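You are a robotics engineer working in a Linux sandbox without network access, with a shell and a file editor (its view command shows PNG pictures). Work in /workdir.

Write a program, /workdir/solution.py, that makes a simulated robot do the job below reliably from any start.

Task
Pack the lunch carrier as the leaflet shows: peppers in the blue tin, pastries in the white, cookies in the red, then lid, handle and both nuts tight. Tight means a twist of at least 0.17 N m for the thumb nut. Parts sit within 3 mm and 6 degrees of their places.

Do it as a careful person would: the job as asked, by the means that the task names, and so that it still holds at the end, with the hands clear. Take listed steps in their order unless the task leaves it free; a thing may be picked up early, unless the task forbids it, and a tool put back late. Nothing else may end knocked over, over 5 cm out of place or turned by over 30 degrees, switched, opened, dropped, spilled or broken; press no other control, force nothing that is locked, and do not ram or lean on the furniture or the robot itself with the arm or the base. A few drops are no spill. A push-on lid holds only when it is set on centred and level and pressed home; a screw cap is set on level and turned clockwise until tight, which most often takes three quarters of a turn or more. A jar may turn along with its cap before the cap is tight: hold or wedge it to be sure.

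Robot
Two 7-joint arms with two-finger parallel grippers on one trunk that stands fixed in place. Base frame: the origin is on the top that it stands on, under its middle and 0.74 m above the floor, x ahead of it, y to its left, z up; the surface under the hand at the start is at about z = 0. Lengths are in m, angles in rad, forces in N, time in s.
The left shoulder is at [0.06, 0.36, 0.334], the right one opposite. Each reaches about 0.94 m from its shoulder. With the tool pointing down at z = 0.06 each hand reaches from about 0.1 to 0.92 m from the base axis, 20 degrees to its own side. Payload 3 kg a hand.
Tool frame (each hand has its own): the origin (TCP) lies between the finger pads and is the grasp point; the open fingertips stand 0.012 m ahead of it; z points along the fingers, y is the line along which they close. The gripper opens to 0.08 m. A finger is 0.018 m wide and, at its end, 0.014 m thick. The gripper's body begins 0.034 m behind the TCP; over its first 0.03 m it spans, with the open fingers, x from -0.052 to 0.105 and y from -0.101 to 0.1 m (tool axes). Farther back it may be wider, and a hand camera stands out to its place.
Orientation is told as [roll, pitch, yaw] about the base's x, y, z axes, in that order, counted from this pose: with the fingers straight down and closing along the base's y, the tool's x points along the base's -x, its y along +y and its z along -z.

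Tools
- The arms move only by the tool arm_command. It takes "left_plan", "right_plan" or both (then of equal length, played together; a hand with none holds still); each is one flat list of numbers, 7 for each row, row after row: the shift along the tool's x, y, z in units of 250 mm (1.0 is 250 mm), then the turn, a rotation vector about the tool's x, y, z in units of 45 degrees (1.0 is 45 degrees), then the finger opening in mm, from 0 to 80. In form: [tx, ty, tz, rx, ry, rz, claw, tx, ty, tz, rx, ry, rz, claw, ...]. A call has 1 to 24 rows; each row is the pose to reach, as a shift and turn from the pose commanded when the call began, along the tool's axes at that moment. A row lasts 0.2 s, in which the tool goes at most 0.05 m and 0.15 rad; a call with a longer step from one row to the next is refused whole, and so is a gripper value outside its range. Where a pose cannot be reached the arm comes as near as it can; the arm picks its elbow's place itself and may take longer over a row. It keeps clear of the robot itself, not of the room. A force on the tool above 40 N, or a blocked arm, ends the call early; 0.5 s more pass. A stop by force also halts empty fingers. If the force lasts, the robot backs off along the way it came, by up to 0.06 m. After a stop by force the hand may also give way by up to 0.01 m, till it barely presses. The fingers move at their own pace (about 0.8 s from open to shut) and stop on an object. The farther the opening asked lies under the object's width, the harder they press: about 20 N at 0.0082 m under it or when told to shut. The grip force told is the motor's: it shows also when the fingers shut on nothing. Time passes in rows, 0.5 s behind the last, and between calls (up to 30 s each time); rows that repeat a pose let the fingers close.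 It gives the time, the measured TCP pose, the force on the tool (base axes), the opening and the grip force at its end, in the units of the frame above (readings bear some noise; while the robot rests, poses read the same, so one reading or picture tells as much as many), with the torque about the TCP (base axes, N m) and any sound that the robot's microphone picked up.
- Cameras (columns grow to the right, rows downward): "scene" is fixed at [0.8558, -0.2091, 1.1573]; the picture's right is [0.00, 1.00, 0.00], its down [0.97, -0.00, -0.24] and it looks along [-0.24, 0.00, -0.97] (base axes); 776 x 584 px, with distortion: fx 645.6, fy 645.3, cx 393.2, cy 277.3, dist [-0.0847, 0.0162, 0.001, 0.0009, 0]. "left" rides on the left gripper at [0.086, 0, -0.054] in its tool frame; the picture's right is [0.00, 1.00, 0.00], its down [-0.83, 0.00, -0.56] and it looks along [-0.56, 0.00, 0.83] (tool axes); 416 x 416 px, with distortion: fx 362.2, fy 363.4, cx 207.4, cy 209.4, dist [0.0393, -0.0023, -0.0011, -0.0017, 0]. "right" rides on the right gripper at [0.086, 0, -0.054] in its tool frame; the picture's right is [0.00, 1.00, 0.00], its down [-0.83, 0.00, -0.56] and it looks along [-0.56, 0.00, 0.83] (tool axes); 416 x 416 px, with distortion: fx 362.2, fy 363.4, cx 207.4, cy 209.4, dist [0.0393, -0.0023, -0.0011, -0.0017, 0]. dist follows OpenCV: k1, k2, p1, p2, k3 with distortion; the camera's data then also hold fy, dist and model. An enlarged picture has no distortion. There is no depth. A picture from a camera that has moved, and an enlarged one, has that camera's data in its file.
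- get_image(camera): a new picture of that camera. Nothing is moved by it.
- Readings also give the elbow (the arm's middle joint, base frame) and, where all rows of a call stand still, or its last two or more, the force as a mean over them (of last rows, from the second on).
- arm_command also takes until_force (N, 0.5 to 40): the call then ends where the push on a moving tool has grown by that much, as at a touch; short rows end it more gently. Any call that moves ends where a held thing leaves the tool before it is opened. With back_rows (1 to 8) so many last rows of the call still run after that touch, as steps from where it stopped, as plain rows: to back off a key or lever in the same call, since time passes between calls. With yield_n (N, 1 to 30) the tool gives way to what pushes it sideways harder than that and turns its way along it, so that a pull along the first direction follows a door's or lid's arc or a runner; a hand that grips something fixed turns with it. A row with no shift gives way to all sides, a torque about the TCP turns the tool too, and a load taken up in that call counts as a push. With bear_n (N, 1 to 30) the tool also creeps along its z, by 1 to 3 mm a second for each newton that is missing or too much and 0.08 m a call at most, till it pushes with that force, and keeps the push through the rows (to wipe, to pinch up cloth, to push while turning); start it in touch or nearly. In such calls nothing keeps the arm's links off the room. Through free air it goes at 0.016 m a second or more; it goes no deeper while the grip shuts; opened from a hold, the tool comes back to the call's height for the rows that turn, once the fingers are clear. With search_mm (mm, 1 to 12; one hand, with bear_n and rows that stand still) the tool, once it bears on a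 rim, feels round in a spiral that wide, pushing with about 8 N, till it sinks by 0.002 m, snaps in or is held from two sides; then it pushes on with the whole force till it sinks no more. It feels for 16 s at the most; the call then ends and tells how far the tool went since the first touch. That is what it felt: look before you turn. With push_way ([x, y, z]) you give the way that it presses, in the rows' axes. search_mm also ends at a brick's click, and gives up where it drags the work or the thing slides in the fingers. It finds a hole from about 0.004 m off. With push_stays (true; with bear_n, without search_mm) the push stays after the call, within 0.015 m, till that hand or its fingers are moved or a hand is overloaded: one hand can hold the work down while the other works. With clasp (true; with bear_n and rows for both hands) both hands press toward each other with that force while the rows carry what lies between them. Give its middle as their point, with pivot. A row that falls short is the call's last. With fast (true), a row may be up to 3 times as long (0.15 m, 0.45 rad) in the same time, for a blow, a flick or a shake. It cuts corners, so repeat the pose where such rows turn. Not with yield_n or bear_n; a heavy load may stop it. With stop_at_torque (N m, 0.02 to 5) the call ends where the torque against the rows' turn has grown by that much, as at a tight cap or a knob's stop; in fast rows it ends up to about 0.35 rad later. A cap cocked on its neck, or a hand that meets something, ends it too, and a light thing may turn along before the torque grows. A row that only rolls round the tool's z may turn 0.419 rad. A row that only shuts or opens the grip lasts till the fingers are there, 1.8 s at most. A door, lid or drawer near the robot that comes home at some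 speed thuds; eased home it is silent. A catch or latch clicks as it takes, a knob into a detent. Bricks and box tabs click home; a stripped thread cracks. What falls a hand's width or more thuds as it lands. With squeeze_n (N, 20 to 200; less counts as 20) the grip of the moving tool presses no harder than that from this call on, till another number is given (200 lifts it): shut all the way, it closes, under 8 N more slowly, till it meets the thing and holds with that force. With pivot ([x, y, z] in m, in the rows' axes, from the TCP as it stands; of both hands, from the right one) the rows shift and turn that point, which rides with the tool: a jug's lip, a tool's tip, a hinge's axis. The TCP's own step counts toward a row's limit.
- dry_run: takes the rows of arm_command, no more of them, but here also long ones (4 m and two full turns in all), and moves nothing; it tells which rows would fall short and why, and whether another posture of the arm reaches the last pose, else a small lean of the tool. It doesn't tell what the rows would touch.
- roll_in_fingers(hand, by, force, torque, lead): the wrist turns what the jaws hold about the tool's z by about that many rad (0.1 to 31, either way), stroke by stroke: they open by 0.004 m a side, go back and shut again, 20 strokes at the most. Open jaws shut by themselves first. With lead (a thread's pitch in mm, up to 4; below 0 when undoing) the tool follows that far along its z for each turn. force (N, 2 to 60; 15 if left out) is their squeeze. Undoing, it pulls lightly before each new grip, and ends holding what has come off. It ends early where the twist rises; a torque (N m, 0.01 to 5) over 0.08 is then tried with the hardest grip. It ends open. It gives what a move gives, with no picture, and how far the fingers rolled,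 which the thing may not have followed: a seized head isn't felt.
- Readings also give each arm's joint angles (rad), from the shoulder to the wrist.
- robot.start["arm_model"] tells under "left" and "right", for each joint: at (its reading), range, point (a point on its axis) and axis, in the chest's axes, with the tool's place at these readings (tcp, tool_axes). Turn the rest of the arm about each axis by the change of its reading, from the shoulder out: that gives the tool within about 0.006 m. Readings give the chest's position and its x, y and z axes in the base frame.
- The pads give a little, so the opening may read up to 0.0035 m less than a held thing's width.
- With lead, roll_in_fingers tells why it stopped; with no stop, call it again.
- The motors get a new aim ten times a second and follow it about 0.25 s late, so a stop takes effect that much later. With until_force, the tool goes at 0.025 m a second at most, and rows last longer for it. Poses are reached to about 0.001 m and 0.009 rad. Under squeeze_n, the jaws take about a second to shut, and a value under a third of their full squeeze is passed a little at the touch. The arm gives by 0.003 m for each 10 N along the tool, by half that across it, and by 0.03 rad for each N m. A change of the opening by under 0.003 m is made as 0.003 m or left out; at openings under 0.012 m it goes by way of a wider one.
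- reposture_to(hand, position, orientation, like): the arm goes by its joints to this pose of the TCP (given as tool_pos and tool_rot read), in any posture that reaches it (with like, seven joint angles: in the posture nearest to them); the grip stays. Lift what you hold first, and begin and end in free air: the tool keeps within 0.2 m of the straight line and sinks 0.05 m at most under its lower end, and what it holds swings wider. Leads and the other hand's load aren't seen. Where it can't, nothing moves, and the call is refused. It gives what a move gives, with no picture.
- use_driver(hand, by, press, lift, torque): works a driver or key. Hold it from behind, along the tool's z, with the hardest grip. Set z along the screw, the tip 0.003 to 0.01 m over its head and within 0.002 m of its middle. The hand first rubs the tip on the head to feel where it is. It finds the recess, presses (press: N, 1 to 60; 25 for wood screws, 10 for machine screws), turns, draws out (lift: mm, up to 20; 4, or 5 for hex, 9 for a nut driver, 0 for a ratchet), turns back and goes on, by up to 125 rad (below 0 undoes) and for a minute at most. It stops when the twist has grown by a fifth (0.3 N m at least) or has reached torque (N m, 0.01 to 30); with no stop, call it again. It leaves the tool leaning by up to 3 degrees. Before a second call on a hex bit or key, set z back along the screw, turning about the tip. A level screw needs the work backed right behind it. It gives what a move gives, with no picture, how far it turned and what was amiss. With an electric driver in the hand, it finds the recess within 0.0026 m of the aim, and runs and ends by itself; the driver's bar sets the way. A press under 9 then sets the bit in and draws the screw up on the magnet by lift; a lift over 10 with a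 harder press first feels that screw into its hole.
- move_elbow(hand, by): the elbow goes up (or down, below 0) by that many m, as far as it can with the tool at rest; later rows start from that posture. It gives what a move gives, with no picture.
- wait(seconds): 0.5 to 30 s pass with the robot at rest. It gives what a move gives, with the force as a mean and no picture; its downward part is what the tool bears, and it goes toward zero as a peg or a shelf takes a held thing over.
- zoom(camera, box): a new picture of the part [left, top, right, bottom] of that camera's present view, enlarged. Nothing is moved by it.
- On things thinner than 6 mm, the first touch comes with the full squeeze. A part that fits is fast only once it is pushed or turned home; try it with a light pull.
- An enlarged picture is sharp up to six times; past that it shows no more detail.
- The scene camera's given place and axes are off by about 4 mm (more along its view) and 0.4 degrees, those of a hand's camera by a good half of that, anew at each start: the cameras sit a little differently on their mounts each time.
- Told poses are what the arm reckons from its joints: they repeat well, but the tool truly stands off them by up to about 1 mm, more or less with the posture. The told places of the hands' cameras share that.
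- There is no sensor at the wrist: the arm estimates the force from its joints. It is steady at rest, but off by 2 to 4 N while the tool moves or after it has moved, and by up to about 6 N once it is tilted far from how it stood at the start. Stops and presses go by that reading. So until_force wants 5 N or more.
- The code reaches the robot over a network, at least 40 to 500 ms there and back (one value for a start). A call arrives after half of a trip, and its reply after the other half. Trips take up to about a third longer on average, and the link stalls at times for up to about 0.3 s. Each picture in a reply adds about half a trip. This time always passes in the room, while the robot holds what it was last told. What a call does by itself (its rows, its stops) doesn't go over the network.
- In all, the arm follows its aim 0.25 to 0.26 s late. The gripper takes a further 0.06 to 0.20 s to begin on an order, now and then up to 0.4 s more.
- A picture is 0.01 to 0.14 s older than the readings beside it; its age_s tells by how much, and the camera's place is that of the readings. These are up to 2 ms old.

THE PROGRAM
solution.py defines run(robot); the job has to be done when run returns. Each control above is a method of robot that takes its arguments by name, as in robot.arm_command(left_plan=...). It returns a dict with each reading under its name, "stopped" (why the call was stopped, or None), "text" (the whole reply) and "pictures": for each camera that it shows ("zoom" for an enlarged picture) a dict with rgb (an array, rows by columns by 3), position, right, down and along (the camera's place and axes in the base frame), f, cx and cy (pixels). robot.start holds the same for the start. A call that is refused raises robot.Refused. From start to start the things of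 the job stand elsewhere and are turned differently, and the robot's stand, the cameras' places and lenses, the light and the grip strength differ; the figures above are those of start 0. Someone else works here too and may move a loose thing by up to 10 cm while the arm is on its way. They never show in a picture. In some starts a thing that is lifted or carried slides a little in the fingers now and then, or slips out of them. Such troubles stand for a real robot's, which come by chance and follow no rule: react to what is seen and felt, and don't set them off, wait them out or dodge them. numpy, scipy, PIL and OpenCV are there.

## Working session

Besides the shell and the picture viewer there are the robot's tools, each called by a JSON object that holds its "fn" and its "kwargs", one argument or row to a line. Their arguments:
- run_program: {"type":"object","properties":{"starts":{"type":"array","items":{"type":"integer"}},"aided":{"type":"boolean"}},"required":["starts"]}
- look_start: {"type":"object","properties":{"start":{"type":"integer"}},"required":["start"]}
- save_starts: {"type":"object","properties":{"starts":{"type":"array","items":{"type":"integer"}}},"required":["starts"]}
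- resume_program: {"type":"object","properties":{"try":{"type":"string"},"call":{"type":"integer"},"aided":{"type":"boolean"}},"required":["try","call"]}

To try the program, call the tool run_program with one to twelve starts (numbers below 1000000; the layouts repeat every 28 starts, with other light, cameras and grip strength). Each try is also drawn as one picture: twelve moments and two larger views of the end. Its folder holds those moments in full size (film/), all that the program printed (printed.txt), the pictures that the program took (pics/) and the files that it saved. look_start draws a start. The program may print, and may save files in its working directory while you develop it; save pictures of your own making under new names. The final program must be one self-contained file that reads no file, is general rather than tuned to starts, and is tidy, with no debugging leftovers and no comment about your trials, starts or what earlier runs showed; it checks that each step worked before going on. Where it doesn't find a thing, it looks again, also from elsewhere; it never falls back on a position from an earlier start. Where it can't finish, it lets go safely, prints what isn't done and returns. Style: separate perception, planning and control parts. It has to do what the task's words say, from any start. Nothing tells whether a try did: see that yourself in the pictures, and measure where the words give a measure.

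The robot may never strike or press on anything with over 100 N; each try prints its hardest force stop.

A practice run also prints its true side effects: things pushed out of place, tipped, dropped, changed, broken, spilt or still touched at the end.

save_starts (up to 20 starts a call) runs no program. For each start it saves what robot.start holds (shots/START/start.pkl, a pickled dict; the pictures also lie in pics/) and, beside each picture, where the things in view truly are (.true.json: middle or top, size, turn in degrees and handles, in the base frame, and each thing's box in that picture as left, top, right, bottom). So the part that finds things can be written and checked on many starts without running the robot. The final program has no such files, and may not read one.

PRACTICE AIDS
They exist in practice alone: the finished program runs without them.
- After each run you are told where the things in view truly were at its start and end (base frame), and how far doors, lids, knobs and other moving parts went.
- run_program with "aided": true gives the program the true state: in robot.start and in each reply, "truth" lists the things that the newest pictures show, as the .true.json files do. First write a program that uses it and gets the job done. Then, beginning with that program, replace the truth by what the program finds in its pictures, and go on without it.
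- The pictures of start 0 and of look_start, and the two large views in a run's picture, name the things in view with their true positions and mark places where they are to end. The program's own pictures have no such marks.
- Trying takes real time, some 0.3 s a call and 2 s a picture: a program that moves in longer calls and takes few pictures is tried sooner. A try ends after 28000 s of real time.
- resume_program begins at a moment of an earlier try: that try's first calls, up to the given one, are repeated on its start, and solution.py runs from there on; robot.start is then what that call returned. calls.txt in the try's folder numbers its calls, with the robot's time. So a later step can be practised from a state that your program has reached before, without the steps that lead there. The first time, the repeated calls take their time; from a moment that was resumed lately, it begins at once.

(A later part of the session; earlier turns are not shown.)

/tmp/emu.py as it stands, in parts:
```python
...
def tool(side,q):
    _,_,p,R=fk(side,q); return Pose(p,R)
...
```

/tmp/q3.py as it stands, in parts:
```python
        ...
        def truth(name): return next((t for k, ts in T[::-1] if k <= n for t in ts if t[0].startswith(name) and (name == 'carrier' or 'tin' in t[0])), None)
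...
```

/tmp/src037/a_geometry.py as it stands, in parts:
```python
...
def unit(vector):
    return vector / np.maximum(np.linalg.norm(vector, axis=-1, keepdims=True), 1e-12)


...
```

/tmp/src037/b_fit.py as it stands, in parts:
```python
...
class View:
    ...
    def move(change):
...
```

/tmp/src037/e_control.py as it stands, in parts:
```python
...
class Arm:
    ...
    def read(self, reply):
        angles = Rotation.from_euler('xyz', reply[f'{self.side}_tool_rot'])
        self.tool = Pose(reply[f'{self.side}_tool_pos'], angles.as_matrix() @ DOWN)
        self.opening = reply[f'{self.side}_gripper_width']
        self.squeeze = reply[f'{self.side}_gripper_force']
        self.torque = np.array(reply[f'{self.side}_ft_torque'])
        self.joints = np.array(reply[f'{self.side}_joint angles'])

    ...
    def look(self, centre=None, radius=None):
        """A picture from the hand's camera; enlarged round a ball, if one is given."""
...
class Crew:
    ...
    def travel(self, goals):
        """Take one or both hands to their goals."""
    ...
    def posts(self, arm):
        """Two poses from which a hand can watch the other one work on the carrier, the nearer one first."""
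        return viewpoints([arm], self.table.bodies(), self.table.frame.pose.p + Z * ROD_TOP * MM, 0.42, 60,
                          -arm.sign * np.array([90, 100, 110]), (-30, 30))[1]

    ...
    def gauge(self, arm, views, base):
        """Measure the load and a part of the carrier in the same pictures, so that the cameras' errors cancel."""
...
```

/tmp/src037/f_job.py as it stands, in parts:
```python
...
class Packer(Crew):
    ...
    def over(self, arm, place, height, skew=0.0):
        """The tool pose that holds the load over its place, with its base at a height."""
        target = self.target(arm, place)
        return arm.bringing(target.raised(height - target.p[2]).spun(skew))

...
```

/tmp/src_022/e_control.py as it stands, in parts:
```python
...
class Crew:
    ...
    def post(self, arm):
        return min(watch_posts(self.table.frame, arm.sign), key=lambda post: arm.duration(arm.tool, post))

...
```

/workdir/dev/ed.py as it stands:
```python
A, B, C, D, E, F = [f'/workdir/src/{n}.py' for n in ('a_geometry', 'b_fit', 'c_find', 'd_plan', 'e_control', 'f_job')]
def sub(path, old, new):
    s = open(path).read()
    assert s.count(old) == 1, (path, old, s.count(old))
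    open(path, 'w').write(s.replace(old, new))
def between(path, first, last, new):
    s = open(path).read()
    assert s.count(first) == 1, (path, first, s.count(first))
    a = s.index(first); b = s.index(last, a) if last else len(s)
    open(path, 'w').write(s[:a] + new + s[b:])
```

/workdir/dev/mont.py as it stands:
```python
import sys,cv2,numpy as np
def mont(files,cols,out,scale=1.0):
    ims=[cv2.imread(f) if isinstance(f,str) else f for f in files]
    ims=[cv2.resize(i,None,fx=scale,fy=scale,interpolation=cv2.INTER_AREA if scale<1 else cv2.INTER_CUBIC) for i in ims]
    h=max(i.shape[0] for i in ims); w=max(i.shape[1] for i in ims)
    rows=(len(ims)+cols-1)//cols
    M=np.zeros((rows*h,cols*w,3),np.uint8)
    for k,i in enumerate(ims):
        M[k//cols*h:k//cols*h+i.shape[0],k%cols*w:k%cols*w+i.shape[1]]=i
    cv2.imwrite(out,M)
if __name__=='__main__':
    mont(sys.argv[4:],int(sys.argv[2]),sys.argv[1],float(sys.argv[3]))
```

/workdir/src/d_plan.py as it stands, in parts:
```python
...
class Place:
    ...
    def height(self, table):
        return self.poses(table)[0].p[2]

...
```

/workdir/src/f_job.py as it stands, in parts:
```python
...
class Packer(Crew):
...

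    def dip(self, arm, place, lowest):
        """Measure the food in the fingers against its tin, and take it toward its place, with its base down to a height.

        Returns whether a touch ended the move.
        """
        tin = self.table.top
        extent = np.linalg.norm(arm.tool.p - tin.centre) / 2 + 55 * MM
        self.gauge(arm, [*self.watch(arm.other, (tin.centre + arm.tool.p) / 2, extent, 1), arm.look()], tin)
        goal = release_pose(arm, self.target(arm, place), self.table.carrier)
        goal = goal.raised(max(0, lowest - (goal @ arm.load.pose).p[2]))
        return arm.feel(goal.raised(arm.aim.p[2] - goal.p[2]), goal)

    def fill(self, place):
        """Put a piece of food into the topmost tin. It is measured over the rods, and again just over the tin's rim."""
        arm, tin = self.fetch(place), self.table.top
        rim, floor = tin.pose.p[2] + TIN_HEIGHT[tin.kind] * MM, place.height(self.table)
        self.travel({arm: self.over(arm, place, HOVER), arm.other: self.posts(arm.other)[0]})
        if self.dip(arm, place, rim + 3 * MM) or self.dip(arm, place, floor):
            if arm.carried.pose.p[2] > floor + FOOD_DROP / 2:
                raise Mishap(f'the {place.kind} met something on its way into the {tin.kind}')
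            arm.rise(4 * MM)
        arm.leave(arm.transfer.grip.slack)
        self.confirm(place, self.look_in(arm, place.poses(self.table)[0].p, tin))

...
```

```bash
cd /workdir; sed -n 300,395p src/a_geometry.py; sed -n 88,96p runs/037_start102/log.txt | cut -c1-250;  grep -n "choose ->" runs/037_start102/log.txt | head -6 | cut -c1-200
```

```text
@dataclass(eq=False)
class Body:
    """A part at a pose."""
    kind: str
    pose: Pose
    quality: float = 0.0
    shape: Shape = None

    def __post_init__(self):
        self.shape = self.shape or SHAPES[self.kind]

    @property
    def centre(self):
        return self.pose(self.shape.centre)

    @property
    def skin(self):
        return self.pose(self.shape.skin)

    @property
    def fallen(self):
        return self.pose.tilt > 50 * DEG

    def distance(self, points):
        local = self.pose.inverse()(np.atleast_2d(points))
        return np.min([solid.distance(local) for solid in self.shape.solids], axis=0)

    def at(self, pose):
        return Body(self.kind, pose, self.quality, self.shape)


def united(first, *others):
    """Bodies that stand on one another, as one body with the pose of the first."""
    pieces = [(body.shape, first.pose.inverse() @ body.pose) for body in (first, *others)]
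    solids = [solid.moved(pose) for shape, pose in pieces for solid in shape.solids]
    edges = [(pose(points), tangents @ pose.R.T) for shape, pose in pieces for points, tangents in shape.edges]
    return Body(first.kind, first.pose, shape=replace(first.shape, solids=solids, edges=edges))


REACH_LOW, REACH_HIGH = np.array([0.1, -0.85]), np.array([0.85, 0.65])  # the part of the table that is searched


class Terrain:
    """The height of whatever stands on the table, with each thing widened by a margin."""
    LOW, HIGH = REACH_LOW - 0.15, REACH_HIGH + 0.15

    def __init__(self, bodies, margin):
        self.step = np.clip(margin / 3, 0.7 * MM, 4 * MM)
        self.heights = np.zeros(((self.HIGH - self.LOW) / self.step).astype(int), np.float32)
        for body in bodies:
            for solid in body.shape.solids:
                self.add(solid, body.pose, margin)

    def cells(self, points):
        return np.clip(((points[:, :2] - self.LOW) / self.step).round().astype(int), 0, np.array(self.heights.shape) - 1)

    def add(self, solid, pose, margin):
        points = pose(solid.points)
        first, last = self.cells(np.array([points.min(0) - margin, points.max(0) + margin]))
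        window = np.s_[first[0]:last[0] + 1, first[1]:last[1] + 1]
        places = np.stack(np.mgrid[window], -1) * self.step + self.LOW - pose.p[:2]
        normals = solid.planes[:, :3] @ pose.R.T
        slack = margin * np.hypot(normals[:, 0], normals[:, 1]) - solid.planes[:, 3] - places @ normals[:, :2].T
        upper = normals[:, 2] > -1e-4
        top = (slack[..., upper] / np.maximum(normals[upper, 2], 1e-4)).min(-1)
        covered = top >= (slack[..., ~upper] / normals[~upper, 2]).max(-1)
        if solid.floor is not None:
            top[np.linalg.norm(places, axis=-1) < TIN_INSIDE * MM - margin] = solid.floor * MM
        self.heights[window] = np.maximum(self.heights[window], np.where(covered, top + pose.p[2], 0))

    def under(self, points):
        return self.heights[tuple(self.cells(points).T)]

    def gap(self, points):
        """How far the points may sink before one of them touches; below zero, how far they must rise."""
        return float((points[:, 2] - self.under(points)).min())

    def cost(self, points):
        """A charge for points that come near, where their place is known only roughly."""
        gap = self.gap(points)
        return np.inf if gap < 0 else max(0.0, 10 - gap / (3 * MM))


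# The hand in its tool frame: z along the fingers, y along their travel.
FINGER_TIP = 12 * MM
CAMERA_AT = np.array([86, 0, -54]) * MM
CAMERA_TILT = np.arctan2(0.563, 0.8264)
CAMERA = Pose(CAMERA_AT, turn(Y, -CAMERA_TILT) @ turn(Z, np.pi / 2))  # columns: right, down, along
FINGER = [Solid(corners((-9, 9), (0, 14.5), (12, -6))),
          Solid(np.vstack([corners((-9.5, 9.5), (4, 15.5), (-5,)), corners((-10.5, 10.5), (8, 22), (-16,)),
                           corners((-10.5, 10.5), (10, 27.5), (-26, -34))]))]
CAMERA_HOUSING = Solid(CAMERA(corners((-14, 14), (-14, 14), (-27, -1))))
HAND = [
    Solid(np.vstack([corners((-19, 19), (-102, 102), (-34,)), corners((-21, 21), (-102, 102), (-106,)),
                     corners((-32, 32), (-18, 18), (-92, -106))])),
[  60  152.9]     arm {'left_plan': 9} l [ 452.7 -164.1  212.8] h-138.8 F[ 2.1  3.6 -1.8] Tz-0.07 w37.0/11.7  
[  62  152.9] gauge left  blue tin
[  62  152.9]  fit011 gauge | pepper p=[ 457.1  -160.13  179.22] yaw=-138.8 tilt=0.5 q=0.73 d=[ 0.67  0.72 -0.36] r=[ 0.29 -0.28 -0.  ] | blue tin p=[ 432.42 -183.15    4.3 ] yaw=-3.5 tilt=0.0 q=0.68 d=[ 0.06 -1.14  0.  ] r=[ 0.  0. -0.] slips [[-0.2
[  62  152.9] gauge -> load in tool [-1.65  0.09 34.06] nominal [-1.38  0.   33.55] rot [-0.33  0.72 -0.01] cpu 0.9
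[  63  160.5]     arm {'left_plan': 7, 'until_force': 6.0} l [ 452.5 -165.5   97.4] h-138.7 F[-0.2  1.   0.7] Tz0.02 w37.0/10.9  
[  65  160.5] gauge left  blue tin
[  65  160.5]  fit012 gauge | pepper p=[ 457.03 -161.13   63.64] yaw=-138.7 tilt=0.1 q=0.71 d=[ 0.33  0.57 -0.13] r=[ 0.01 -0.03  0.  ] | blue tin p=[ 432.61 -183.4     4.3 ] yaw=-3.6 tilt=0.0 q=0.61 d=[ 0.2  -0.25  0.  ] r=[ 0.   -0.   -0.07] slips 
[  65  160.5] gauge -> load in tool [-1.06 -0.12 34.33] nominal [-1.38  0.   33.55] rot [-0.34  0.75 -0.02] cpu 1.0
[  66  165.7]     arm {'left_plan': 4, 'until_force': 6.0} l [ 451.8 -167.    45.1] h-138.7 F[ 1.6  2.4 -0.9] Tz-0.14 w37.0/11.3  
44:[  27   57.4] choose -> right pick [ 603.76 -382.61   60.  ] h6 lean 16 release [ 429.18 -237.77   56.3 ] h-3 lean 16 gripcost 5.333333333333333 cpu 0.4
79:[  53  138.4] choose -> left pick [485.49 132.84  41.  ] h-120 lean 13 release [ 451.77 -164.86   43.3 ] h-139 lean 13 gripcost 0 cpu 0.8
110:[  74  180.5] choose -> left pick [618.54 136.23  41.  ] h-0 lean 13 release [ 413.08 -200.79   43.3 ] h42 lean 13 gripcost 0 cpu 0.9
141:[  95  222.9] choose -> left pick [669.41 216.67  41.  ] h180 lean 13 release [ 415.43 -164.35   43.3 ] h132 lean 13 gripcost 2 cpu 0.8
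217:[ 140  357.0] choose -> none cpu 0.6
220:[ 140  357.0] choose -> none cpu 8.8
```

```bash
cd /workdir; cat > dev/gerr.py <<'EOF'
"""gerr.py regex: error of the food gauges against the truth (+ inward), by the side camera's angle off the tangent"""
import sys,re,glob,numpy as np,ast,pickle
rows=[]
for d in sorted(glob.glob('runs/0*')):
    if not re.search(sys.argv[1],d): continue
    try: L=open(d+'/log.txt').read().splitlines()
    except: continue
    T={}
    for l in open(d+'/truth.txt'):
        a,b,c=l.split(' ',2); T[int(a)]=c
    for i,l in enumerate(L):
        m=re.search(r"\[ *(\d+) .*(fit\d+) gauge \| (pepper|pastry|cookie)",l)
        if not m or 'MISHAP' in L[i+1]: continue
        D=pickle.load(open(f'{d}/{m[2]}_gauge.pkl','rb')); (k,p,R),(tk,t,_)=D['after']; p,t=np.array(p)*1000,np.array(t)*1000
        p=p+np.array(R)[:,2]*{'pepper':20.7,'pastry':10.6,'cookie':11}[k]
        for n in (int(m[1]),int(m[1])-1):
            items=ast.literal_eval(T.get(n,'[]')); f=[x for x in items if k in x[0] and np.linalg.norm(np.array(x[1])*1000-p)<9]; tin=[x for x in items if tk.split()[0] in x[0] and 'tin' in x[0]]
            if f and tin:
                e=(p-t-(np.array(f[0][1])-np.array(tin[0][1]))*1000)[:2]; u=(p-t)[:2]/np.linalg.norm((p-t)[:2])
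                s=(p-D['views'][0]['told'][0]*1000)[:2]; s/=np.linalg.norm(s)
                own=(p-D['views'][-1]['told'][0]*1000)[:2]
                rows.append((k,p[2]>170,np.degrees(np.arcsin(s@u)),-e@u,u[0]*e[1]-u[1]*e[0],own@u>0,d[5:],m[2],len(D['views']))); break
for k in ('pepper','pastry','cookie'):
    for high in (True,False):
        for lo,hi in ((-90,-55),(-55,-25),(-25,25),(25,55),(55,90)):
            S=np.array([r[3:5] for r in rows if r[0]==k and r[1]==high and lo<=r[2]<hi])
            if len(S)>2: print(k,'high' if high else 'low ',lo,hi,len(S),S.mean(0).round(2),S.std(0).round(2),np.abs(S).max(0).round(1))
    for flip in (True,False):
        S=np.array([r[3:5] for r in rows if r[0]==k and r[5]==flip]); print('   camera inward' if flip else '   camera outward',len(S),S.mean(0).round(2),S.std(0).round(2))
print([(r[0],r[1],round(r[2]),round(r[3],1),round(r[4],1),r[6],r[7]) for r in rows if r[0]!='pastry' and np.hypot(r[3],r[4])>1.9])
EOF
python3 dev/gerr.py '03[457]'
```

```text
pepper high -90 -55 81 [ 0.96 -0.15] [0.68 0.49] [2.9 1.3]
pepper high -55 -25 7 [-0.17 -0.15] [0.89 0.45] [1.3 0.8]
pepper high -25 25 24 [ 0.92 -0.29] [0.93 0.68] [2.6 2.2]
pepper high 25 55 8 [ 0.78 -0.24] [0.54 0.26] [1.6 0.6]
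pepper high 55 90 23 [-0.69 -0.02] [1.43 0.52] [3.6 1.2]
pepper low  -55 -25 7 [-0.15  0.07] [0.45 0.51] [0.9 0.8]
pepper low  -25 25 26 [ 0.39 -0.04] [0.59 0.39] [1.4 1. ]
pepper low  25 55 6 [ 0.48 -0.04] [0.3  0.45] [0.9 1. ]
pepper low  55 90 8 [-0.35  0.01] [1.32 0.56] [2.5 0.9]
   camera inward 78 [ 0.25 -0.16] [1.2 0.5]
   camera outward 112 [ 0.7 -0.1] [0.86 0.52]
pastry high -90 -55 46 [ 1.64 -0.02] [0.93 0.76] [4.1 1.8]
pastry high -55 -25 4 [2.47 0.44] [1.44 0.48] [4.4 1.1]
pastry high -25 25 3 [3.02 0.1 ] [0.97 1.03] [3.9 1.4]
pastry high 25 55 6 [3.12 0.84] [1.5 0.6] [4.1 1.6]
pastry high 55 90 9 [ 3.29 -0.54] [1.97 0.99] [5.2 2.3]
pastry low  25 55 4 [3.19 0.84] [1.43 0.37] [4.3 1.4]
pastry low  55 90 7 [ 2.88 -0.51] [1.97 0.93] [4.6 2. ]
   camera inward 34 [ 1.75 -0.11] [0.96 0.69]
   camera outward 49 [2.58 0.1 ] [1.66 0.98]
cookie high -90 -55 76 [-0.36 -0.06] [0.42 0.47] [1.4 1.1]
cookie high -55 -25 3 [-0.58  0.02] [0.28 0.1 ] [1.  0.1]
cookie high -25 25 25 [-0.17 -0.17] [0.56 0.49] [1.3 1. ]
cookie high 25 55 5 [-0.31  0.08] [0.43 0.44] [0.9 0.6]
cookie high 55 90 24 [-0.08  0.01] [0.61 0.45] [1.1 0.9]
cookie low  -55 -25 3 [-0.85  0.07] [0.67 0.33] [1.4 0.5]
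cookie low  -25 25 25 [-0.22  0.01] [0.65 0.44] [1.6 1.2]
cookie low  25 55 3 [0.32 0.04] [0.06 0.51] [0.4 0.6]
cookie low  55 90 6 [-0.02  0.05] [0.65 0.25] [1.3 0.6]
   camera inward 73 [-0.26  0.01] [0.57 0.43]
   camera outward 97 [-0.26 -0.08] [0.53 0.47]
[('pepper', np.True_, -89, np.float64(1.9), np.float64(-0.2), '034_start57', 'fit034'), ('pepper', np.True_, -89, np.float64(1.9), np.float64(-0.8), '034_start61', 'fit010'), ('pepper', np.True_, 89, np.float64(-2.2), np.float64(-0.5), '034_start61', 'fit014'), ('pepper', np.True_, -88, np.float64(1.5), np.float64(1.2), '034_start64', 'fit018'), ('pepper', np.True_, 89, np.float64(-2.4), np.float64(-0.1), '034_start66', 'fit014'), ('pepper', np.True_, -88, np.float64(2.5), np.float64(-0.7), '034_start66', 'fit018'), ('pepper', np.True_, -88, np.float64(1.9), np.float64(-0.4), '034_start68', 'fit014'), ('pepper', np.True_, -89, np.float64(2.0), np.float64(-0.9), '035_start70', 'fit023'), ('pepper', np.True_, 87, np.float64(-2.4), np.float64(-0.3), '035_start78', 'fit029'), ('pepper', np.True_, -89, np.float64(2.9), np.float64(-0.6), '035_start83', 'fit010'), ('pepper', np.True_, -89, np.float64(2.0), np.float64(0.2), '035_start83', 'fit015'), ('pepper', np.True_, -90, np.float64(2.8), np.float64(-0.4), '035_start85', 'fit026'), ('pepper', np.True_, -90, np.float64(2.1), np.float64(0.4), '035_start93', 'fit010'), ('pepper', np.True_, 3, np.float64(1.6), np.float64(-1.1), '037_start100', 'fit035'), ('pepper', np.True_, 89, np.float64(-3.6), np.float64(0.0), '037_start102', 'fit023'), ('pepper', np.False_, 87, np.float64(-2.5), np.float64(-0.3), '037_start102', 'fit024'), ('pepper', np.True_, 6, np.float64(2.4), np.float64(-0.5), '037_start103', 'fit031'), ('pepper', np.True_, 76, np.float64(-3.2), np.float64(0.5), '037_start107',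 'fit022'), ('pepper', np.False_, 77, np.float64(-2.3), np.float64(0.3), '037_start107', 'fit023'), ('pepper', np.True_, -9, np.float64(2.6), np.float64(-0.1), '037_start107', 'fit029'), ('pepper', np.True_, 13, np.float64(2.0), np.float64(0.0), '037_start108', 'fit016'), ('pepper', np.True_, 81, np.float64(2.1), np.float64(0.2), '037_start112', 'fit010'), ('pepper', np.True_, 8, np.float64(2.2), np.float64(-0.1), '037_start87', 'fit022'), ('pepper', np.True_, -4, np.float64(2.4), np.float64(-2.2), '037_start90', 'fit022'), ('pepper', np.True_, 74, np.float64(-1.9), np.float64(-0.7), '037_start98', 'fit012')]
```

```bash
cd /workdir; for k in pastry cookie; do python3 dev/food2.py '03[457]' $k | grep -v "^$k" | awk '{ if (sqrt($18*$18+$19*$19)>1.9 || sqrt($14*$14+$15*$15)>1.9) print }' | cut -c1-170; done
```

```text
037_start112 l fall  0.6 pre  0.2  0.3 | own-pre -8.8 -0.6 | own -8.6 -0.3 | true -2.1 -0.8 | load -5.7  0.5  7.3 tilt true  7 own 1.7 rot -8.0 w52.2
037_start105 l fall  2.3 pre -0.1 -0.4 | own-pre -0.0 -2.4 | own -0.1 -2.9 | true -0.2 -0.5 | load  2.0 -0.9  3.8 tilt true  5 own 1.1 rot -4.3 w52.5
037_start107 l fall  7.3 pre  0.0  0.9 | own-pre -1.7  1.4 | own -1.7  2.3 | true -0.3  0.6 | load -0.4 -0.6  3.0 tilt true  2 own 1.2 rot -0.3 w52.8
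037_start103 r fall  7.4 pre  0.6 -0.5 | own-pre  0.0  3.5 | own  0.6  3.0 | true  0.3  2.2 | load -2.9  1.0  0.2 tilt true  5 own 0.8 rot -4.2 w52.7
037_start112 r fall 10.7 pre  0.7  0.7 | own-pre -2.3  2.1 | own -1.6  2.8 | true -0.7  1.4 | load -5.2 -0.7  4.6 tilt true  7 own 1.1 rot -4.5 w53.0
037_start87 l fall 20.3 pre  1.4 -0.6 | own-pre -1.2  4.6 | own  0.2  3.9 | true  0.7  3.8 | load -9.1  0.6  8.0 tilt true  2 own 2.2 rot -4.5 w52.4
034_start57 l fall 12.5 pre  0.3  0.2 | own-pre  1.1 -0.1 | own  1.4  0.1 | true  2.4  0.2 | load  2.0  0.1  0.6 tilt true  3 own 0.6 rot  3.2 w42.8
037_start95 l fall 13.0 pre  0.1  0.5 | own-pre  1.1 -0.2 | own  1.2  0.3 | true  1.7  1.2 | load  1.0 -0.1 -0.2 tilt true  3 own 0.7 rot  2.5 w42.9
037_start105 l fall 14.2 pre  0.1  0.2 | own-pre  0.2 -0.5 | own  0.3 -0.3 | true  0.5  1.9 | load  0.7 -0.1 -0.9 tilt true  3 own 0.5 rot  2.2 w42.6
```

```bash
cd /workdir; python3 - <<'EOF'
import sys; sys.path.insert(0,'dev')
from ed import *
between(F, "    def dip(self", "        goal = release_pose", '''    def dip(self, arm, place, lowest):
        """Measure the food in the fingers against its tin, and take it toward its place, with its base down to a height.

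        Returns whether a touch ended the move.
        """
        tin = self.table.top
        extent = np.linalg.norm(arm.tool.p - tin.centre) / 2 + 55 * MM
        self.gauge(arm, [arm.other.look((tin.centre + arm.tool.p) / 2, extent), arm.look()], tin)
''')
sub(F, '''        self.travel({arm: self.over(arm, place, HOVER), arm.other: self.posts(arm.other)[0]})
        if self.dip(''', '''        hover = self.over(arm, place, HOVER)
        crosswise = max(self.posts(arm.other), key=lambda post: abs(unit(post(CAMERA_AT) - hover.p) @ hover.R[:, 1]))
        self.travel({arm: hover, arm.other: crosswise})
        if self.dip(''')
sub(F, '''"""Put a piece of food into the topmost tin. It is measured over the rods, and again just over the tin's rim."""''',
'''"""Put a piece of food into the topmost tin.

        It is measured over the rods and again just over the tin's rim, by two cameras that look across each other.
        """''')
EOF
grep -n "MISHAP\|leant\|STALL" runs/037_*/log.txt | grep -v "pastry" | cut -c1-200
```

```text
runs/037_start100/log.txt:562:[ 388  656.2] STALL left want [ 463.18 -175.46  178.61] h-83 gap 4.940835872726212 0.2404976667474591 [ 0.85  0.54  0.08  1.71 -0.04  0.91 -0.51] [ 0.09  0.27 -0.26  1.61
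runs/037_start100/log.txt:565:[ 391  658.5] STALL left want [ 463.4  -176.14  216.36] h-83 gap 5.403551971274926 0.10533700021229579 [ 0.85  0.5   0.09  1.69 -0.04  0.96 -0.51] [ 0.09  0.28 -0.26  1.6
runs/037_start102/log.txt:165:[ 113  260.3] MISHAP in confirm the pepper does not sit in its place
runs/037_start102/log.txt:202:[ 136  342.0] MISHAP in confirm the pepper does not sit in its place
runs/037_start102/log.txt:206:[ 136  342.0] MISHAP in confirm the pepper does not sit in its place
runs/037_start102/log.txt:221:[ 140  357.0] MISHAP in rearrange there is no room for the hand at the pepper
runs/037_start102/log.txt:257:[ 155  418.1] MISHAP in confirm the pepper does not sit in its place
runs/037_start102/log.txt:261:[ 155  418.1] MISHAP in confirm the pepper does not sit in its place
runs/037_start102/log.txt:275:[ 159  427.7] MISHAP in rearrange there is no room for the hand at the pepper
runs/037_start102/log.txt:312:[ 175  490.9] MISHAP in confirm the pepper does not sit in its place
runs/037_start102/log.txt:316:[ 175  490.9] MISHAP in confirm the pepper does not sit in its place
runs/037_start102/log.txt:330:[ 179  500.9] MISHAP in rearrange there is no room for the hand at the pepper
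runs/037_start102/log.txt:368:[ 196  567.0] MISHAP in confirm the pepper does not sit in its place
runs/037_start102/log.txt:372:[ 196  567.0] MISHAP in confirm the pepper does not sit in its place
runs/037_start102/log.txt:386:[ 200  577.3] MISHAP in rearrange there is no room for the hand at the pepper
runs/037_start102/log.txt:422:[ 215  640.8] MISHAP in confirm the pepper does not sit in its place
runs/037_start102/log.txt:426:[ 215  640.8] MISHAP in confirm the pepper does not sit in its place
runs/037_start102/log.txt:440:[ 219  650.9] MISHAP in rearrange there is no room for the hand at the pepper
runs/037_start102/log.txt:477:[ 235  714.2] MISHAP in confirm the pepper does not sit in its place
runs/037_start102/log.txt:481:[ 235  714.2] MISHAP in confirm the pepper does not sit in its place
runs/037_start102/log.txt:495:[ 239  724.1] MISHAP in rearrange there is no room for the hand at the pepper
runs/037_start103/log.txt:499:[ 345  619.6] STALL right want [ 458.18 -188.48  145.69] h96 gap 4.011990061067162 0.3811697664018772 [ 0.33  0.01  0.08  2.62 -0.03  0.51 -1.25] [ 0.5  -0.58  0.23  2.65
runs/037_start103/log.txt:531:[ 369  653.5] STALL left want [ 457.89 -190.38  179.26] h-84 gap 5.230225813149373 0.11476756634030082 [ 0.87  0.62  0.04  1.54  0.17  1.1  -0.65] [-0.03  0.26 -0.15  1.6
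runs/037_start103/log.txt:534:[ 372  656.0] STALL left want [ 458.5  -191.1   221.84] h-84 gap 4.682155476767689 0.155595741336722 [ 0.87  0.58  0.04  1.52  0.17  1.16 -0.64] [-0.03  0.26 -0.15  1.62 
runs/037_start103/log.txt:614:[ 431  757.0] STALL left want [ 450.79 -123.09  168.19] h-85 gap 4.81507791144158 0.1663613494944374 [ 1.02  0.42 -0.13  1.93  0.05  0.81 -0.62] [ 0.04  0.27 -0.23  1.62 
runs/037_start103/log.txt:617:[ 434  759.5] STALL left want [ 450.66 -123.1   216.39] h-85 gap 4.498003362485851 0.2986807983669745 [ 1.01  0.36 -0.13  1.91  0.04  0.89 -0.62] [ 0.04  0.27 -0.23  1.62
runs/037_start105/log.txt:581:[ 382  695.6] MISHAP in gauge the carrier is not where it was seen
runs/037_start105/log.txt:624:[ 403  736.6] MISHAP in confirm the cookie does not sit in its place
runs/037_start105/log.txt:628:[ 403  736.6] MISHAP in confirm the cookie does not sit in its place
runs/037_start105/log.txt:632:[ 403  736.6] MISHAP in confirm the cookie does not sit in its place
runs/037_start106/log.txt:545:[ 374  696.6] MISHAP in stack a move was stopped: stopped in row 19 (right hand): the force on the tool passed its limit at 40 N (the readings are from after the stop); t
runs/037_start106/log.txt:591:[ 399  740.4] MISHAP in confirm the handle does not sit in its place
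runs/037_start107/log.txt:417:[ 278  530.2] MISHAP in gauge the cookie is not held as was thought
runs/037_start107/log.txt:458:[ 305  588.6] MISHAP in confirm the cookie does not sit in its place
runs/037_start107/log.txt:462:[ 305  588.6] MISHAP in confirm the cookie does not sit in its place
runs/037_start107/log.txt:466:[ 305  588.6] MISHAP in confirm the cookie does not sit in its place
runs/037_start107/log.txt:470:[ 305  588.6] MISHAP in confirm the cookie does not sit in its place
runs/037_start107/log.txt:487:[ 309  609.2] MISHAP in rearrange there is no room for the hand at the cookie
runs/037_start107/log.txt:534:[ 329  671.2] MISHAP in inspect the cookie is not where it was seen
runs/037_start107/log.txt:569:[ 343  708.0] MISHAP in confirm the cookie does not sit in its place
runs/037_start107/log.txt:573:[ 343  708.0] MISHAP in confirm the cookie does not sit in its place
runs/037_start107/log.txt:577:[ 343  708.0] MISHAP in confirm the cookie does not sit in its place
runs/037_start107/log.txt:721:[ 443  872.8] STALL left want [ 529.2  -185.16  180.3 ] h-1 gap 4.527032815895063 0.23905863594152402 [ 1.    0.7  -0.18  1.42  0.11  1.05  0.79] [ 0.07  0.36 -0.33  1.5 
runs/037_start107/log.txt:724:[ 446  875.5] STALL left want [ 529.63 -185.43  216.87] h-1 gap 4.991413210330114 0.09918956504374365 [ 1.    0.67 -0.18  1.41  0.1   1.1   0.79] [ 0.07  0.36 -0.33  1.5 
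runs/037_start107/log.txt:757:[ 471  915.6] STALL left want [ 459.13 -183.18  168.63] h-2 gap 5.27914412062415 0.28223327681356264 [ 1.1   0.56 -0.19  1.7   0.14  0.9   0.81] [-0.08 -0.76 -0.26  2.72 
runs/037_start107/log.txt:760:[ 474  918.3] STALL left want [ 459.2  -182.8   216.22] h-2 gap 5.0724896359505 0.07713680708513042 [ 1.1   0.51 -0.19  1.68  0.12  0.97  0.82] [-0.08 -0.76 -0.26  2.72  
runs/037_start108/log.txt:249:[ 180  374.3] STALL right want [ 532.61 -163.1   216.55] h110 gap 4.17797624568068 0.03724225668350362 [ 0.38  0.07  0.01  2.32  0.    0.78 -1.53] [ 0.42 -0.53  0.25  2.6
runs/037_start108/log.txt:407:[ 277  542.4] MISHAP in gauge the red tin is not held as was thought
runs/037_start108/log.txt:414:[ 281  551.0] MISHAP in set_down the red tin is not in the fingers
runs/037_start108/log.txt:454:[ 301  593.2] MISHAP in confirm the red tin does not sit in its place
runs/037_start108/log.txt:669:[ 453  828.2] STALL left want [ 480.09 -183.22  179.59] h-70 gap 4.741816126259566 0.2015271056040697 [ 0.87  0.62 -0.01  1.55  0.24  1.06 -0.49] [ 0.09  0.34 -0.29  1.52
runs/037_start108/log.txt:672:[ 456  830.6] STALL left want [ 480.33 -183.7   221.88] h-71 gap 4.769986701202405 0.1666268150138141 [ 0.87  0.58 -0.    1.53  0.23  1.12 -0.47] [ 0.09  0.34 -0.29  1.52
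runs/037_start112/log.txt:893:[ 555 1086.3] STALL left want [ 471.25 -182.54  178.73] h-165 gap 5.537258439699808 0.19188689087398236 [ 0.98  0.68 -0.05  1.42 -0.04  1.23 -1.92] [ 0.    0.3  -0.17  1.
runs/037_start112/log.txt:896:[ 558 1088.5] STALL left want [ 471.83 -183.2   221.75] h-165 gap 6.056498843464622 0.1145915590261651 [ 0.98  0.64 -0.04  1.4  -0.05  1.29 -1.92] [ 0.    0.3  -0.17  1.5
runs/037_start112/log.txt:929:[ 583 1121.7] STALL left want [ 404.16 -200.61  168.41] h-165 gap 5.196726630911824 0.12210565478399074 [ 1.05  0.52 -0.02  1.76 -0.03  0.88 -1.83] [-0.21 -0.73 -0.21  2.
runs/037_start112/log.txt:932:[ 586 1123.8] STALL left want [ 404.5  -200.56  217.17] h-165 gap 4.745682590569118 0.07448451336700697 [ 1.04  0.46 -0.01  1.74 -0.04  0.96 -1.83] [-0.21 -0.73 -0.21  2.
runs/037_start112/log.txt:959:[ 606 1146.3] STALL left want [ 537.7  -163.91  169.07] h-165 gap 4.337687283139204 0.25375061355807 [ 0.84  0.66 -0.01  1.52 -0.    0.95 -2.04] [-0.18 -0.74 -0.23  2.68 
runs/037_start90/log.txt:733:[ 476  985.9] MISHAP in pick the fingers met something on their way down to the cookie
runs/037_start90/log.txt:769:[ 491 1023.1] MISHAP in confirm the cookie does not sit in its place
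runs/037_start90/log.txt:865:[ 560 1136.3] STALL left want [ 541.54 -182.68  177.44] h-96 gap 5.692329010237726 0.11044957995641003 [ 1.    0.84 -0.28  1.19  0.35  1.31 -1.01] [-0.04  0.39 -0.2   1.44
runs/037_start90/log.txt:868:[ 563 1139.3] STALL left want [ 542.07 -183.    221.41] h-96 gap 5.7358384734868695 0.07448451336700794 [ 0.99  0.81 -0.28  1.16  0.33  1.37 -0.99] [-0.04  0.39 -0.2   1.4
runs/037_start90/log.txt:896:[ 584 1174.1] STALL left want [ 534.46 -251.09  169.18] h-96 gap 4.250624176835993 0.24209489789792352 [ 1.08  0.95 -0.29  1.05  0.24  1.18 -0.86] [ 0.    0.39 -0.24  1.45
runs/037_start95/log.txt:348:[ 240  426.2] MISHAP in gauge the red tin is not held as was thought
runs/037_start95/log.txt:390:[ 261  476.7] MISHAP in confirm the red tin does not sit in its place
runs/037_start95/log.txt:606:[ 413  703.5] STALL left want [ 475.8  -166.38  177.39] h-91 gap 6.439784578623352 0.1743273108528298 [ 1.    0.61 -0.16  1.57  0.27  1.12 -0.86] [ 0.12  0.31 -0.28  1.56 
runs/037_start95/log.txt:609:[ 416  705.8] STALL left want [ 475.8  -167.04  221.45] h-91 gap 6.2179013055777625 0.08459621643190948 [ 0.99  0.56 -0.16  1.55  0.25  1.18 -0.84] [ 0.12  0.31 -0.28  1.5
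runs/037_start95/log.txt:637:[ 437  734.7] STALL left want [ 475.53 -238.16  169.16] h-90 gap 4.650737837750135 0.27649997170627144 [ 1.12  0.74 -0.2   1.41  0.14  1.01 -0.68] [ 0.15  0.31 -0.32  1.56
runs/037_start95/log.txt:640:[ 440  737.2] STALL left want [ 475.4  -238.46  216.48] h-90 gap 4.6353543495709895 0.19547770319882882 [ 1.11  0.69 -0.2   1.38  0.13  1.09 -0.68] [ 0.15  0.31 -0.32  1.5
runs/037_start95/log.txt:922:[ 706 1141.2] MISHAP in screw the nut does not sit in its place
runs/037_start98/log.txt:511:[ 332  743.1] MISHAP in stack the red tin is not in the fingers
runs/037_start98/log.txt:549:[ 350  782.5] MISHAP in confirm the red tin does not sit in its place
runs/037_start98/log.txt:600:[ 386  856.4] MISHAP in fill the cookie met something on its way into the red tin
runs/037_start98/log.txt:644:[ 408  907.7] MISHAP in confirm the cookie does not sit in its place
runs/037_start98/log.txt:648:[ 408  907.7] MISHAP in confirm the cookie does not sit in its place
runs/037_start98/log.txt:652:[ 408  907.7] MISHAP in confirm the cookie does not sit in its place
runs/037_start98/log.txt:656:[ 408  907.7] MISHAP in confirm the cookie does not sit in its place
runs/037_start98/log.txt:735:[ 461 1019.0] MISHAP in fill the cookie is not in the fingers
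runs/037_start98/log.txt:776:[ 481 1063.0] MISHAP in confirm the cookie does not sit in its place
runs/037_start98/log.txt:780:[ 481 1063.0] MISHAP in confirm the cookie does not sit in its place
runs/037_start98/log.txt:794:[ 485 1075.4] MISHAP in rearrange there is no room for the hand at the cookie
runs/037_start98/log.txt:830:[ 500 1130.0] MISHAP in confirm the cookie does not sit in its place
runs/037_start98/log.txt:834:[ 500 1130.0] MISHAP in confirm the cookie does not sit in its place
runs/037_start98/log.txt:842:[ 504 1142.1] MISHAP in inspect the cookie is not where it was seen
runs/037_start98/log.txt:882:[ 530 1211.1] MISHAP in confirm the cookie does not sit in its place
runs/037_start98/log.txt:886:[ 530 1211.1] MISHAP in confirm the cookie does not sit in its place
runs/037_start98/log.txt:903:[ 534 1227.6] MISHAP in rearrange there is no room for the hand at the cookie
runs/037_start98/log.txt:938:[ 548 1275.3] MISHAP in confirm the cookie does not sit in its place
runs/037_start98/log.txt:942:[ 548 1275.3] MISHAP in confirm the cookie does not sit in its place
runs/037_start98/log.txt:956:[ 552 1287.5] MISHAP in rearrange there is no room for the hand at the cookie
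runs/037_start98/log.txt:991:[ 566 1340.8] MISHAP in confirm the cookie does not sit in its place
runs/037_start98/log.txt:995:[ 566 1340.8] MISHAP in confirm the cookie does not sit in its place
runs/037_start98/log.txt:1009:[ 570 1353.1] MISHAP in rearrange there is no room for the hand at the cookie
runs/037_start98/log.txt:1046:[ 586 1408.4] MISHAP in confirm the cookie does not sit in its place
runs/037_start98/log.txt:1050:[ 586 1408.4] MISHAP in confirm the cookie does not sit in its place
runs/037_start98/log.txt:1064:[ 590 1420.4] MISHAP in rearrange there is no room for the hand at the cookie
```

```bash
cd /workdir; sed -n 527,548p runs/037_start106/log.txt | cut -c1-300; echo; sed -n 572,584p runs/037_start105/log.txt | cut -c1-420; echo; sed -n 727,733p runs/037_start90/log.txt | cut -c1-300; echo; sed -n 596,600p runs/037_start98/log.txt | cut -c1-300
```

```text
[ 360  642.7]     arm {'left_plan': 1} l [441.3  66.2  65.3] h-174.5 F[ 1.  -1.2 -0.2] Tz-0.19 w80.1/0.0  
[ 360  642.7] inspect handle
[ 361  645.3]     arm {'left_plan': 8} l [521.    3.9 226.7] h139.9 F[-0.3  0.9 -1.5] Tz-0.09 w80.1/0.0  
[ 363  648.5]     arm {'left_plan': 12} l [521.  128.1 227.4] h-140.0 F[-0.5  0.9 -0.4] Tz-0.04 w80.1/0.0  
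[ 364  648.5]  fit089 locate | handle p=[460.71  68.21  19.29] yaw=96.4 tilt=93.9 q=0.67 d=[0. 0. 0.] r=[0. 0. 0.] slips [[0.2, 0.1, -0.2], [-0.2, -0.1, 0.1]] handle at [446.36  66.21  17.3 ] lodges False cpu 25
[ 364  648.5] inspect -> handle p=[460.71  68.21  19.29] yaw=96.4 tilt=93.9 q=0.67 cpu 26.0
[ 364  648.5] choose handle  
[ 365  680.2]     arm {'left_plan': 21} l [481.2 500.1 360.4] h-0.1 F[-0.5  0.3  0.3] Tz-0.08 w80.1/0.0  
[ 367  680.2] choose -> right pick [430.47  65.02  24.21] h-174 lean 10 release [ 421.22 -209.61  178.  ] h105 lean 84 gripcost 1.75 cpu 1.1
[ 367  680.2] pick handle 
[ 368  685.6]     arm {'right_plan': 19} r [431.5  64.8  69.8] h-173.9 F[ 0.9 -0.3 -0.4] Tz-0.36 w80.1/0.1  
[ 369  685.6]  fit090 pick | handle p=[462.17  68.34  17.19] yaw=95.1 tilt=87.1 q=0.62 d=[ 1.44  0.24 -0.43] r=[ 0.05  6.86 -0.46] slips [[-0.0, -0.0, -1.1]] 
[ 370  689.1]     arm {'right_plan': 4, 'until_force': 6.0} r [432.5  66.   26.3] h-174.4 F[ 0.3 -0.9  0.1] Tz-0.25 w80.1/0.1  
[ 371  690.6]     arm {'right_plan': 1, 'squeeze_n': 200} r [432.5  66.   26.2] h-174.4 F[ 0.2 -1.   0.3] Tz-0.26 w70.8/34.2  
[ 372  691.6]     arm {'right_plan': 2} r [432.9  66.3  51.2] h-174.5 F[-0.2 -0.1 -1.5] Tz-0.19 w70.8/33.3  
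[ 373  691.6]  fit091 holds | handle p=[461.45  69.4   44.77] yaw=95.8 tilt=93.5 q=0.70 d=[-1.05  0.08  1.  ] r=[ 0.2  -6.42  0.29] slips [[0.3, -0.7, -0.2]] paint 1.00 cpu 0.2
[ 373  691.6] pick -> True cpu 0.6
[ 374  696.6]     arm {'right_plan': 19, 'left_plan': 19} l [374.2  56.3 363.7] h-80.0 F[0.5 1.1 0.8] Tz-0.31 w80.1/0.1 r [ 421.6 -210.2  225.5] h-24.8 F[ 1.9 -1.8 -0.2] Tz0.06 w70.8/33.8 ol passed its limit at 40 N (the readings are from after the stop); the commanded pose is now the measured one s
[ 374  696.6] MISHAP in stack a move was stopped: stopped in row 19 (right hand): the force on the tool passed its limit at 40 N (the readings are from after the stop); the commanded pose is now the measured one
[ 374  696.6] take_stock
[ 375  697.7]     arm {'right_plan': 2} r [ 421.5 -209.5  292.6] h-34.1 F[ 1.5 -2.9 -2.1] Tz-0.12 w70.8/34.0  stops so far: 1, the hardest at 40 N
[ 376  697.7]  fit092 holds | handle p=[ 419.22 -200.73  264.63] yaw=15.5 tilt=0.1 q=0.72 d=[-0.23  0.82  0.29] r=[ 0.03 -0.01  0.16] slips [[0.1, -0.2, -0.1]] paint 1.00 cpu 0.3

[ 375  687.8] pick -> True cpu 0.5
[ 376  690.3]     arm {'left_plan': 8} l [ 556.2 -167.2  194.9] h-147.4 F[ 0.  -0.3  0.9] Tz0.13 w37.6/12.8  
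[ 377  691.4]     elbow left [ 0.55  0.71  0.37  1.43 -0.35  1.06 -1.57]  
[ 379  691.4] gauge left  red tin
[ 379  691.4]  fit084 gauge | cookie p=[ 561.84 -163.23  177.9 ] yaw=-148.1 tilt=1.0 q=0.80 d=[ 1.12  0.73 -1.35] r=[ 0.73 -0.62 -0.01] | red tin p=[ 534.19 -180.44   92.2 ] yaw=166.0 tilt=0.0 q=0.54 d=[0.47 0.47 0.  ] r=[-0.  -0.  -1.1] slips [[-1.0, -1.0, 0.4], [0.7, 0.6, -1.5]] paint 1.00 cpu 1.1
[ 379  691.4] gauge -> load in tool [ 6.22 -0.07 18.85] nominal [ 4.24  0.   17.04] rot [0.15 3.12 0.29] cpu 1.1
[ 380  695.6]     arm {'left_plan': 4, 'until_force': 6.0} l [ 555.5 -167.9  150.3] h-148.7 F[-0.7 -2.2  0.2] Tz0.13 w37.6/12.5  
[ 382  695.6] gauge left  red tin
[ 382  695.6]  fit085 gauge | cookie p=[ 561.31 -164.3   131.69] yaw=-149.0 tilt=1.1 q=0.79 d=[-0.1  -0.06 -0.09] r=[-0.4   0.93 -0.01] | red tin p=[ 534.19 -180.49   92.2 ] yaw=166.9 tilt=0.0 q=0.40 d=[-0.01 -0.05  0.  ] r=[ 0.   -0.    0.84] slips [[-0.9, -0.5, 0.3], [0.9, 0.5, -2.3]] paint 1.00 cpu 1.0
[ 382  695.6] MISHAP in gauge the carrier is not where it was seen
[ 382  695.6] take_stock
[ 383  698.1]     arm {'left_plan': 2} l [ 555.5 -167.1  197.6] h-148.7 F[-0.3 -0.9 -0.7] Tz0.18 w37.6/12.6  
[ 384  698.1]  fit086 holds | cookie p=[ 561.17 -163.72  180.45] yaw=-149.0 tilt=0.1 q=0.80 d=[-0.41 -0.36  1.37] r=[ 0.02  0.02 -0.  ] slips [[-0.1, 0.4, -0.3]] paint 1.00 cpu 0.1

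[ 471  978.1] choose cookie  
[ 473  978.1] choose -> left pick [478.84 274.48  16.5 ] h-90 lean 6 release [ 562.53 -166.01  114.7 ] h-141 lean 6 gripcost 0 cpu 0.6
[ 473  978.1] pick cookie 
[ 474  982.4]     arm {'left_plan': 8} l [479.1 274.9  61.2] h-89.6 F[ 1.  -1.2 -1.2] Tz0.22 w53.3/0.0  
[ 475  982.4]  fit110 pick | cookie p=[476.31 278.24  -1.04] yaw=-89.7 tilt=1.7 q=0.47 d=[-2.19 -2.13 -1.04] r=[-0.58  1.63  0.05] slips [[0.0, 0.0, 0.8]] 
[ 476  985.9]     arm {'left_plan': 3, 'until_force': 6.0} l [477.  271.9  22.3] h-89.9 F[ 2.8 -0.7 -0.6] Tz0.28 w53.3/0.1 l changed by as much as was asked; the commanded pose now lies on the row's line, as far along as the tool got 
[ 476  985.9] MISHAP in pick the fingers met something on their way down to the cookie

[ 385  850.7] gauge left  red tin
[ 385  850.7]  fit087 gauge | cookie p=[ 485.3  -158.57  178.93] yaw=-56.9 tilt=0.1 q=0.78 d=[-0.22  0.79  0.21] r=[-0.36  0.02 -0.01] | red tin p=[ 502.97 -186.97   92.2 ] yaw=78.0 tilt=0.0 q=0.77 d=[-0.5 -0.7 -0. ] r=[-0.    0.   -0.02] slips [[-0.5, -1.1, 1.5], [-0.1, 0.6, -0.5]] paint 1.00 cpu 1
[ 385  850.7] gauge -> load in tool [ 5.81  0.16 17.44] nominal [ 4.24  0.   17.04] rot [0.25 1.85 0.16] cpu 1.0
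[ 386  856.4]     arm {'left_plan': 4, 'until_force': 6.0} l [ 488.9 -166.5  152.9] h-57.0 F[0.8 0.1 2.4] Tz-0.02 w38.0/11.1 l changed by as much as was asked; the commanded pose now lies on the row's line, as far along as the tool got 
[ 386  856.4] MISHAP in fill the cookie met something on its way into the red tin
```

```bash
cd /workdir; sed -n 548,552p runs/037_start106/log.txt | cut -c1-300;  grep -n "^37[3-5] " runs/037_start106/joints.txt; sed -n 592,612p runs/037_start106/log.txt | grep -v fit | cut -c1-260; python3 dev/mont.py v/m.png 1 0.6 runs/037_start105/fit085_gauge.jpg runs/037_start90/fit110_pick.jpg
```

```text
[ 376  697.7]  fit092 holds | handle p=[ 419.22 -200.73  264.63] yaw=15.5 tilt=0.1 q=0.72 d=[-0.23  0.82  0.29] r=[ 0.03 -0.01  0.16] slips [[0.1, -0.2, -0.1]] paint 1.00 cpu 0.3
[ 376  697.7] set_down right 
[ 377  701.6]     arm {'left_plan': 12} l [479.5 499.7 359.4] h-0.1 F[-1.1 -0.1 -1.1] Tz-0.04 w80.1/0.0  stops so far: 1, the hardest at 40 N
[ 378  705.7]     arm {'right_plan': 17} r [434.4  66.9  53.9] h-174.9 F[ 0.4 -0.2 -0.8] Tz-0.24 w70.8/33.7  stops so far: 1, the hardest at 40 N
[ 379  707.3]     arm {'right_plan': 2, 'until_force': 6.0} r [435.8  65.4  28.8] h-174.4 F[-0.8  0.   0.6] Tz-0.23 w70.8/33.7  stops so far: 1, the hardest at 40 N
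207:374 [0.648, -0.525, 0.045, 2.615, 0.463, 0.756, -0.998] [-0.759, 0.281, 0.607, 2.496, 1.122, 1.609, -2.695]
208:375 [0.648, -0.525, 0.045, 2.615, 0.463, 0.756, -0.998] [-0.785, 0.063, 0.623, 2.52, 1.199, 1.77, -2.592]
[ 399  740.4] seek -> False cpu 3.5
[ 399  740.4] stack handle
[ 399  740.4] fetch handle
[ 399  740.4] inspect handle
[ 400  746.3]     arm {'left_plan': 9} l [385.4 139.8 227.1] h-50.1 F[ 1.8 -0.6 -0.3] Tz-0.06 w80.1/0.0  stops so far: 1, the hardest at 40 N
[ 402  749.5]     arm {'left_plan': 12} l [510.1 139.1 226.6] h-130.2 F[-0.1 -0.3 -1.1] Tz0.01 w80.1/0.1  stops so far: 1, the hardest at 40 N
[ 403  749.5] inspect -> handle p=[461.56  66.83  18.33] yaw=-83.8 tilt=93.9 q=0.60 cpu 22.5
[ 403  749.5] choose handle  
[ 404  777.5]     arm {'left_plan': 20} l [478.9 500.2 360. ] h0.3 F[ 0.  -0.1 -1. ] Tz0.0 w80.1/0.1  stops so far: 1, the hardest at 40 N
[ 406  777.5] choose -> right pick [431.33  63.58  23.29] h-174 lean 10 release [ 421.03 -209.26  178.  ] h105 lean 84 gripcost 1.75 cpu 1.2
[ 406  777.5] pick handle 
[ 407  780.7]     arm {'right_plan': 11} r [430.1  63.9  68.4] h-173.7 F[1.9 0.  0. ] Tz-0.33 w80.1/0.0  stops so far: 1, the hardest at 40 N
[ 409  783.3]     arm {'right_plan': 4, 'until_force': 6.0} r [434.   64.9  26.1] h-174.2 F[0.1 0.  0. ] Tz-0.39 w80.1/0.1  stops so far: 1, the hardest at 40 N
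[ 410  785.0]     arm {'right_plan': 1, 'squeeze_n': 200} r [434.   65.   26.2] h-174.6 F[-0.1 -0.4 -0.4] Tz-0.25 w71.1/33.9  stops so far: 1, the hardest at 40 N
[ 411  786.0]     arm {'right_plan': 2} r [433.4  65.   51.7] h-174.6 F[ 0.9  0.  -2.7] Tz-0.27 w70.8/33.8  stops so far: 1, the hardest at 40 N
[ 412  786.0] pick -> True cpu 0.6
[ 413  791.1]     arm {'right_plan': 19, 'left_plan': 19} l [372.6  55.9 363.6] h-79.9 F[-1.1  0.3  0.2] Tz0.03 w80.1/0.1 r [ 421.6 -210.9  206.2] h-3.9 F[-0.3 -2.  -1.7] Tz-0.39 w70.8/34.6  stops so far: 1, the hardest at 40 N
[ 415  793.7]     arm {'left_plan': 9} l [620.7 -34.1 362.4] h-140.3 F[ 0.9 -0.3  0.5] Tz-0.17 w80.1/0.1  stops so far: 1, the hardest at 40 N
```

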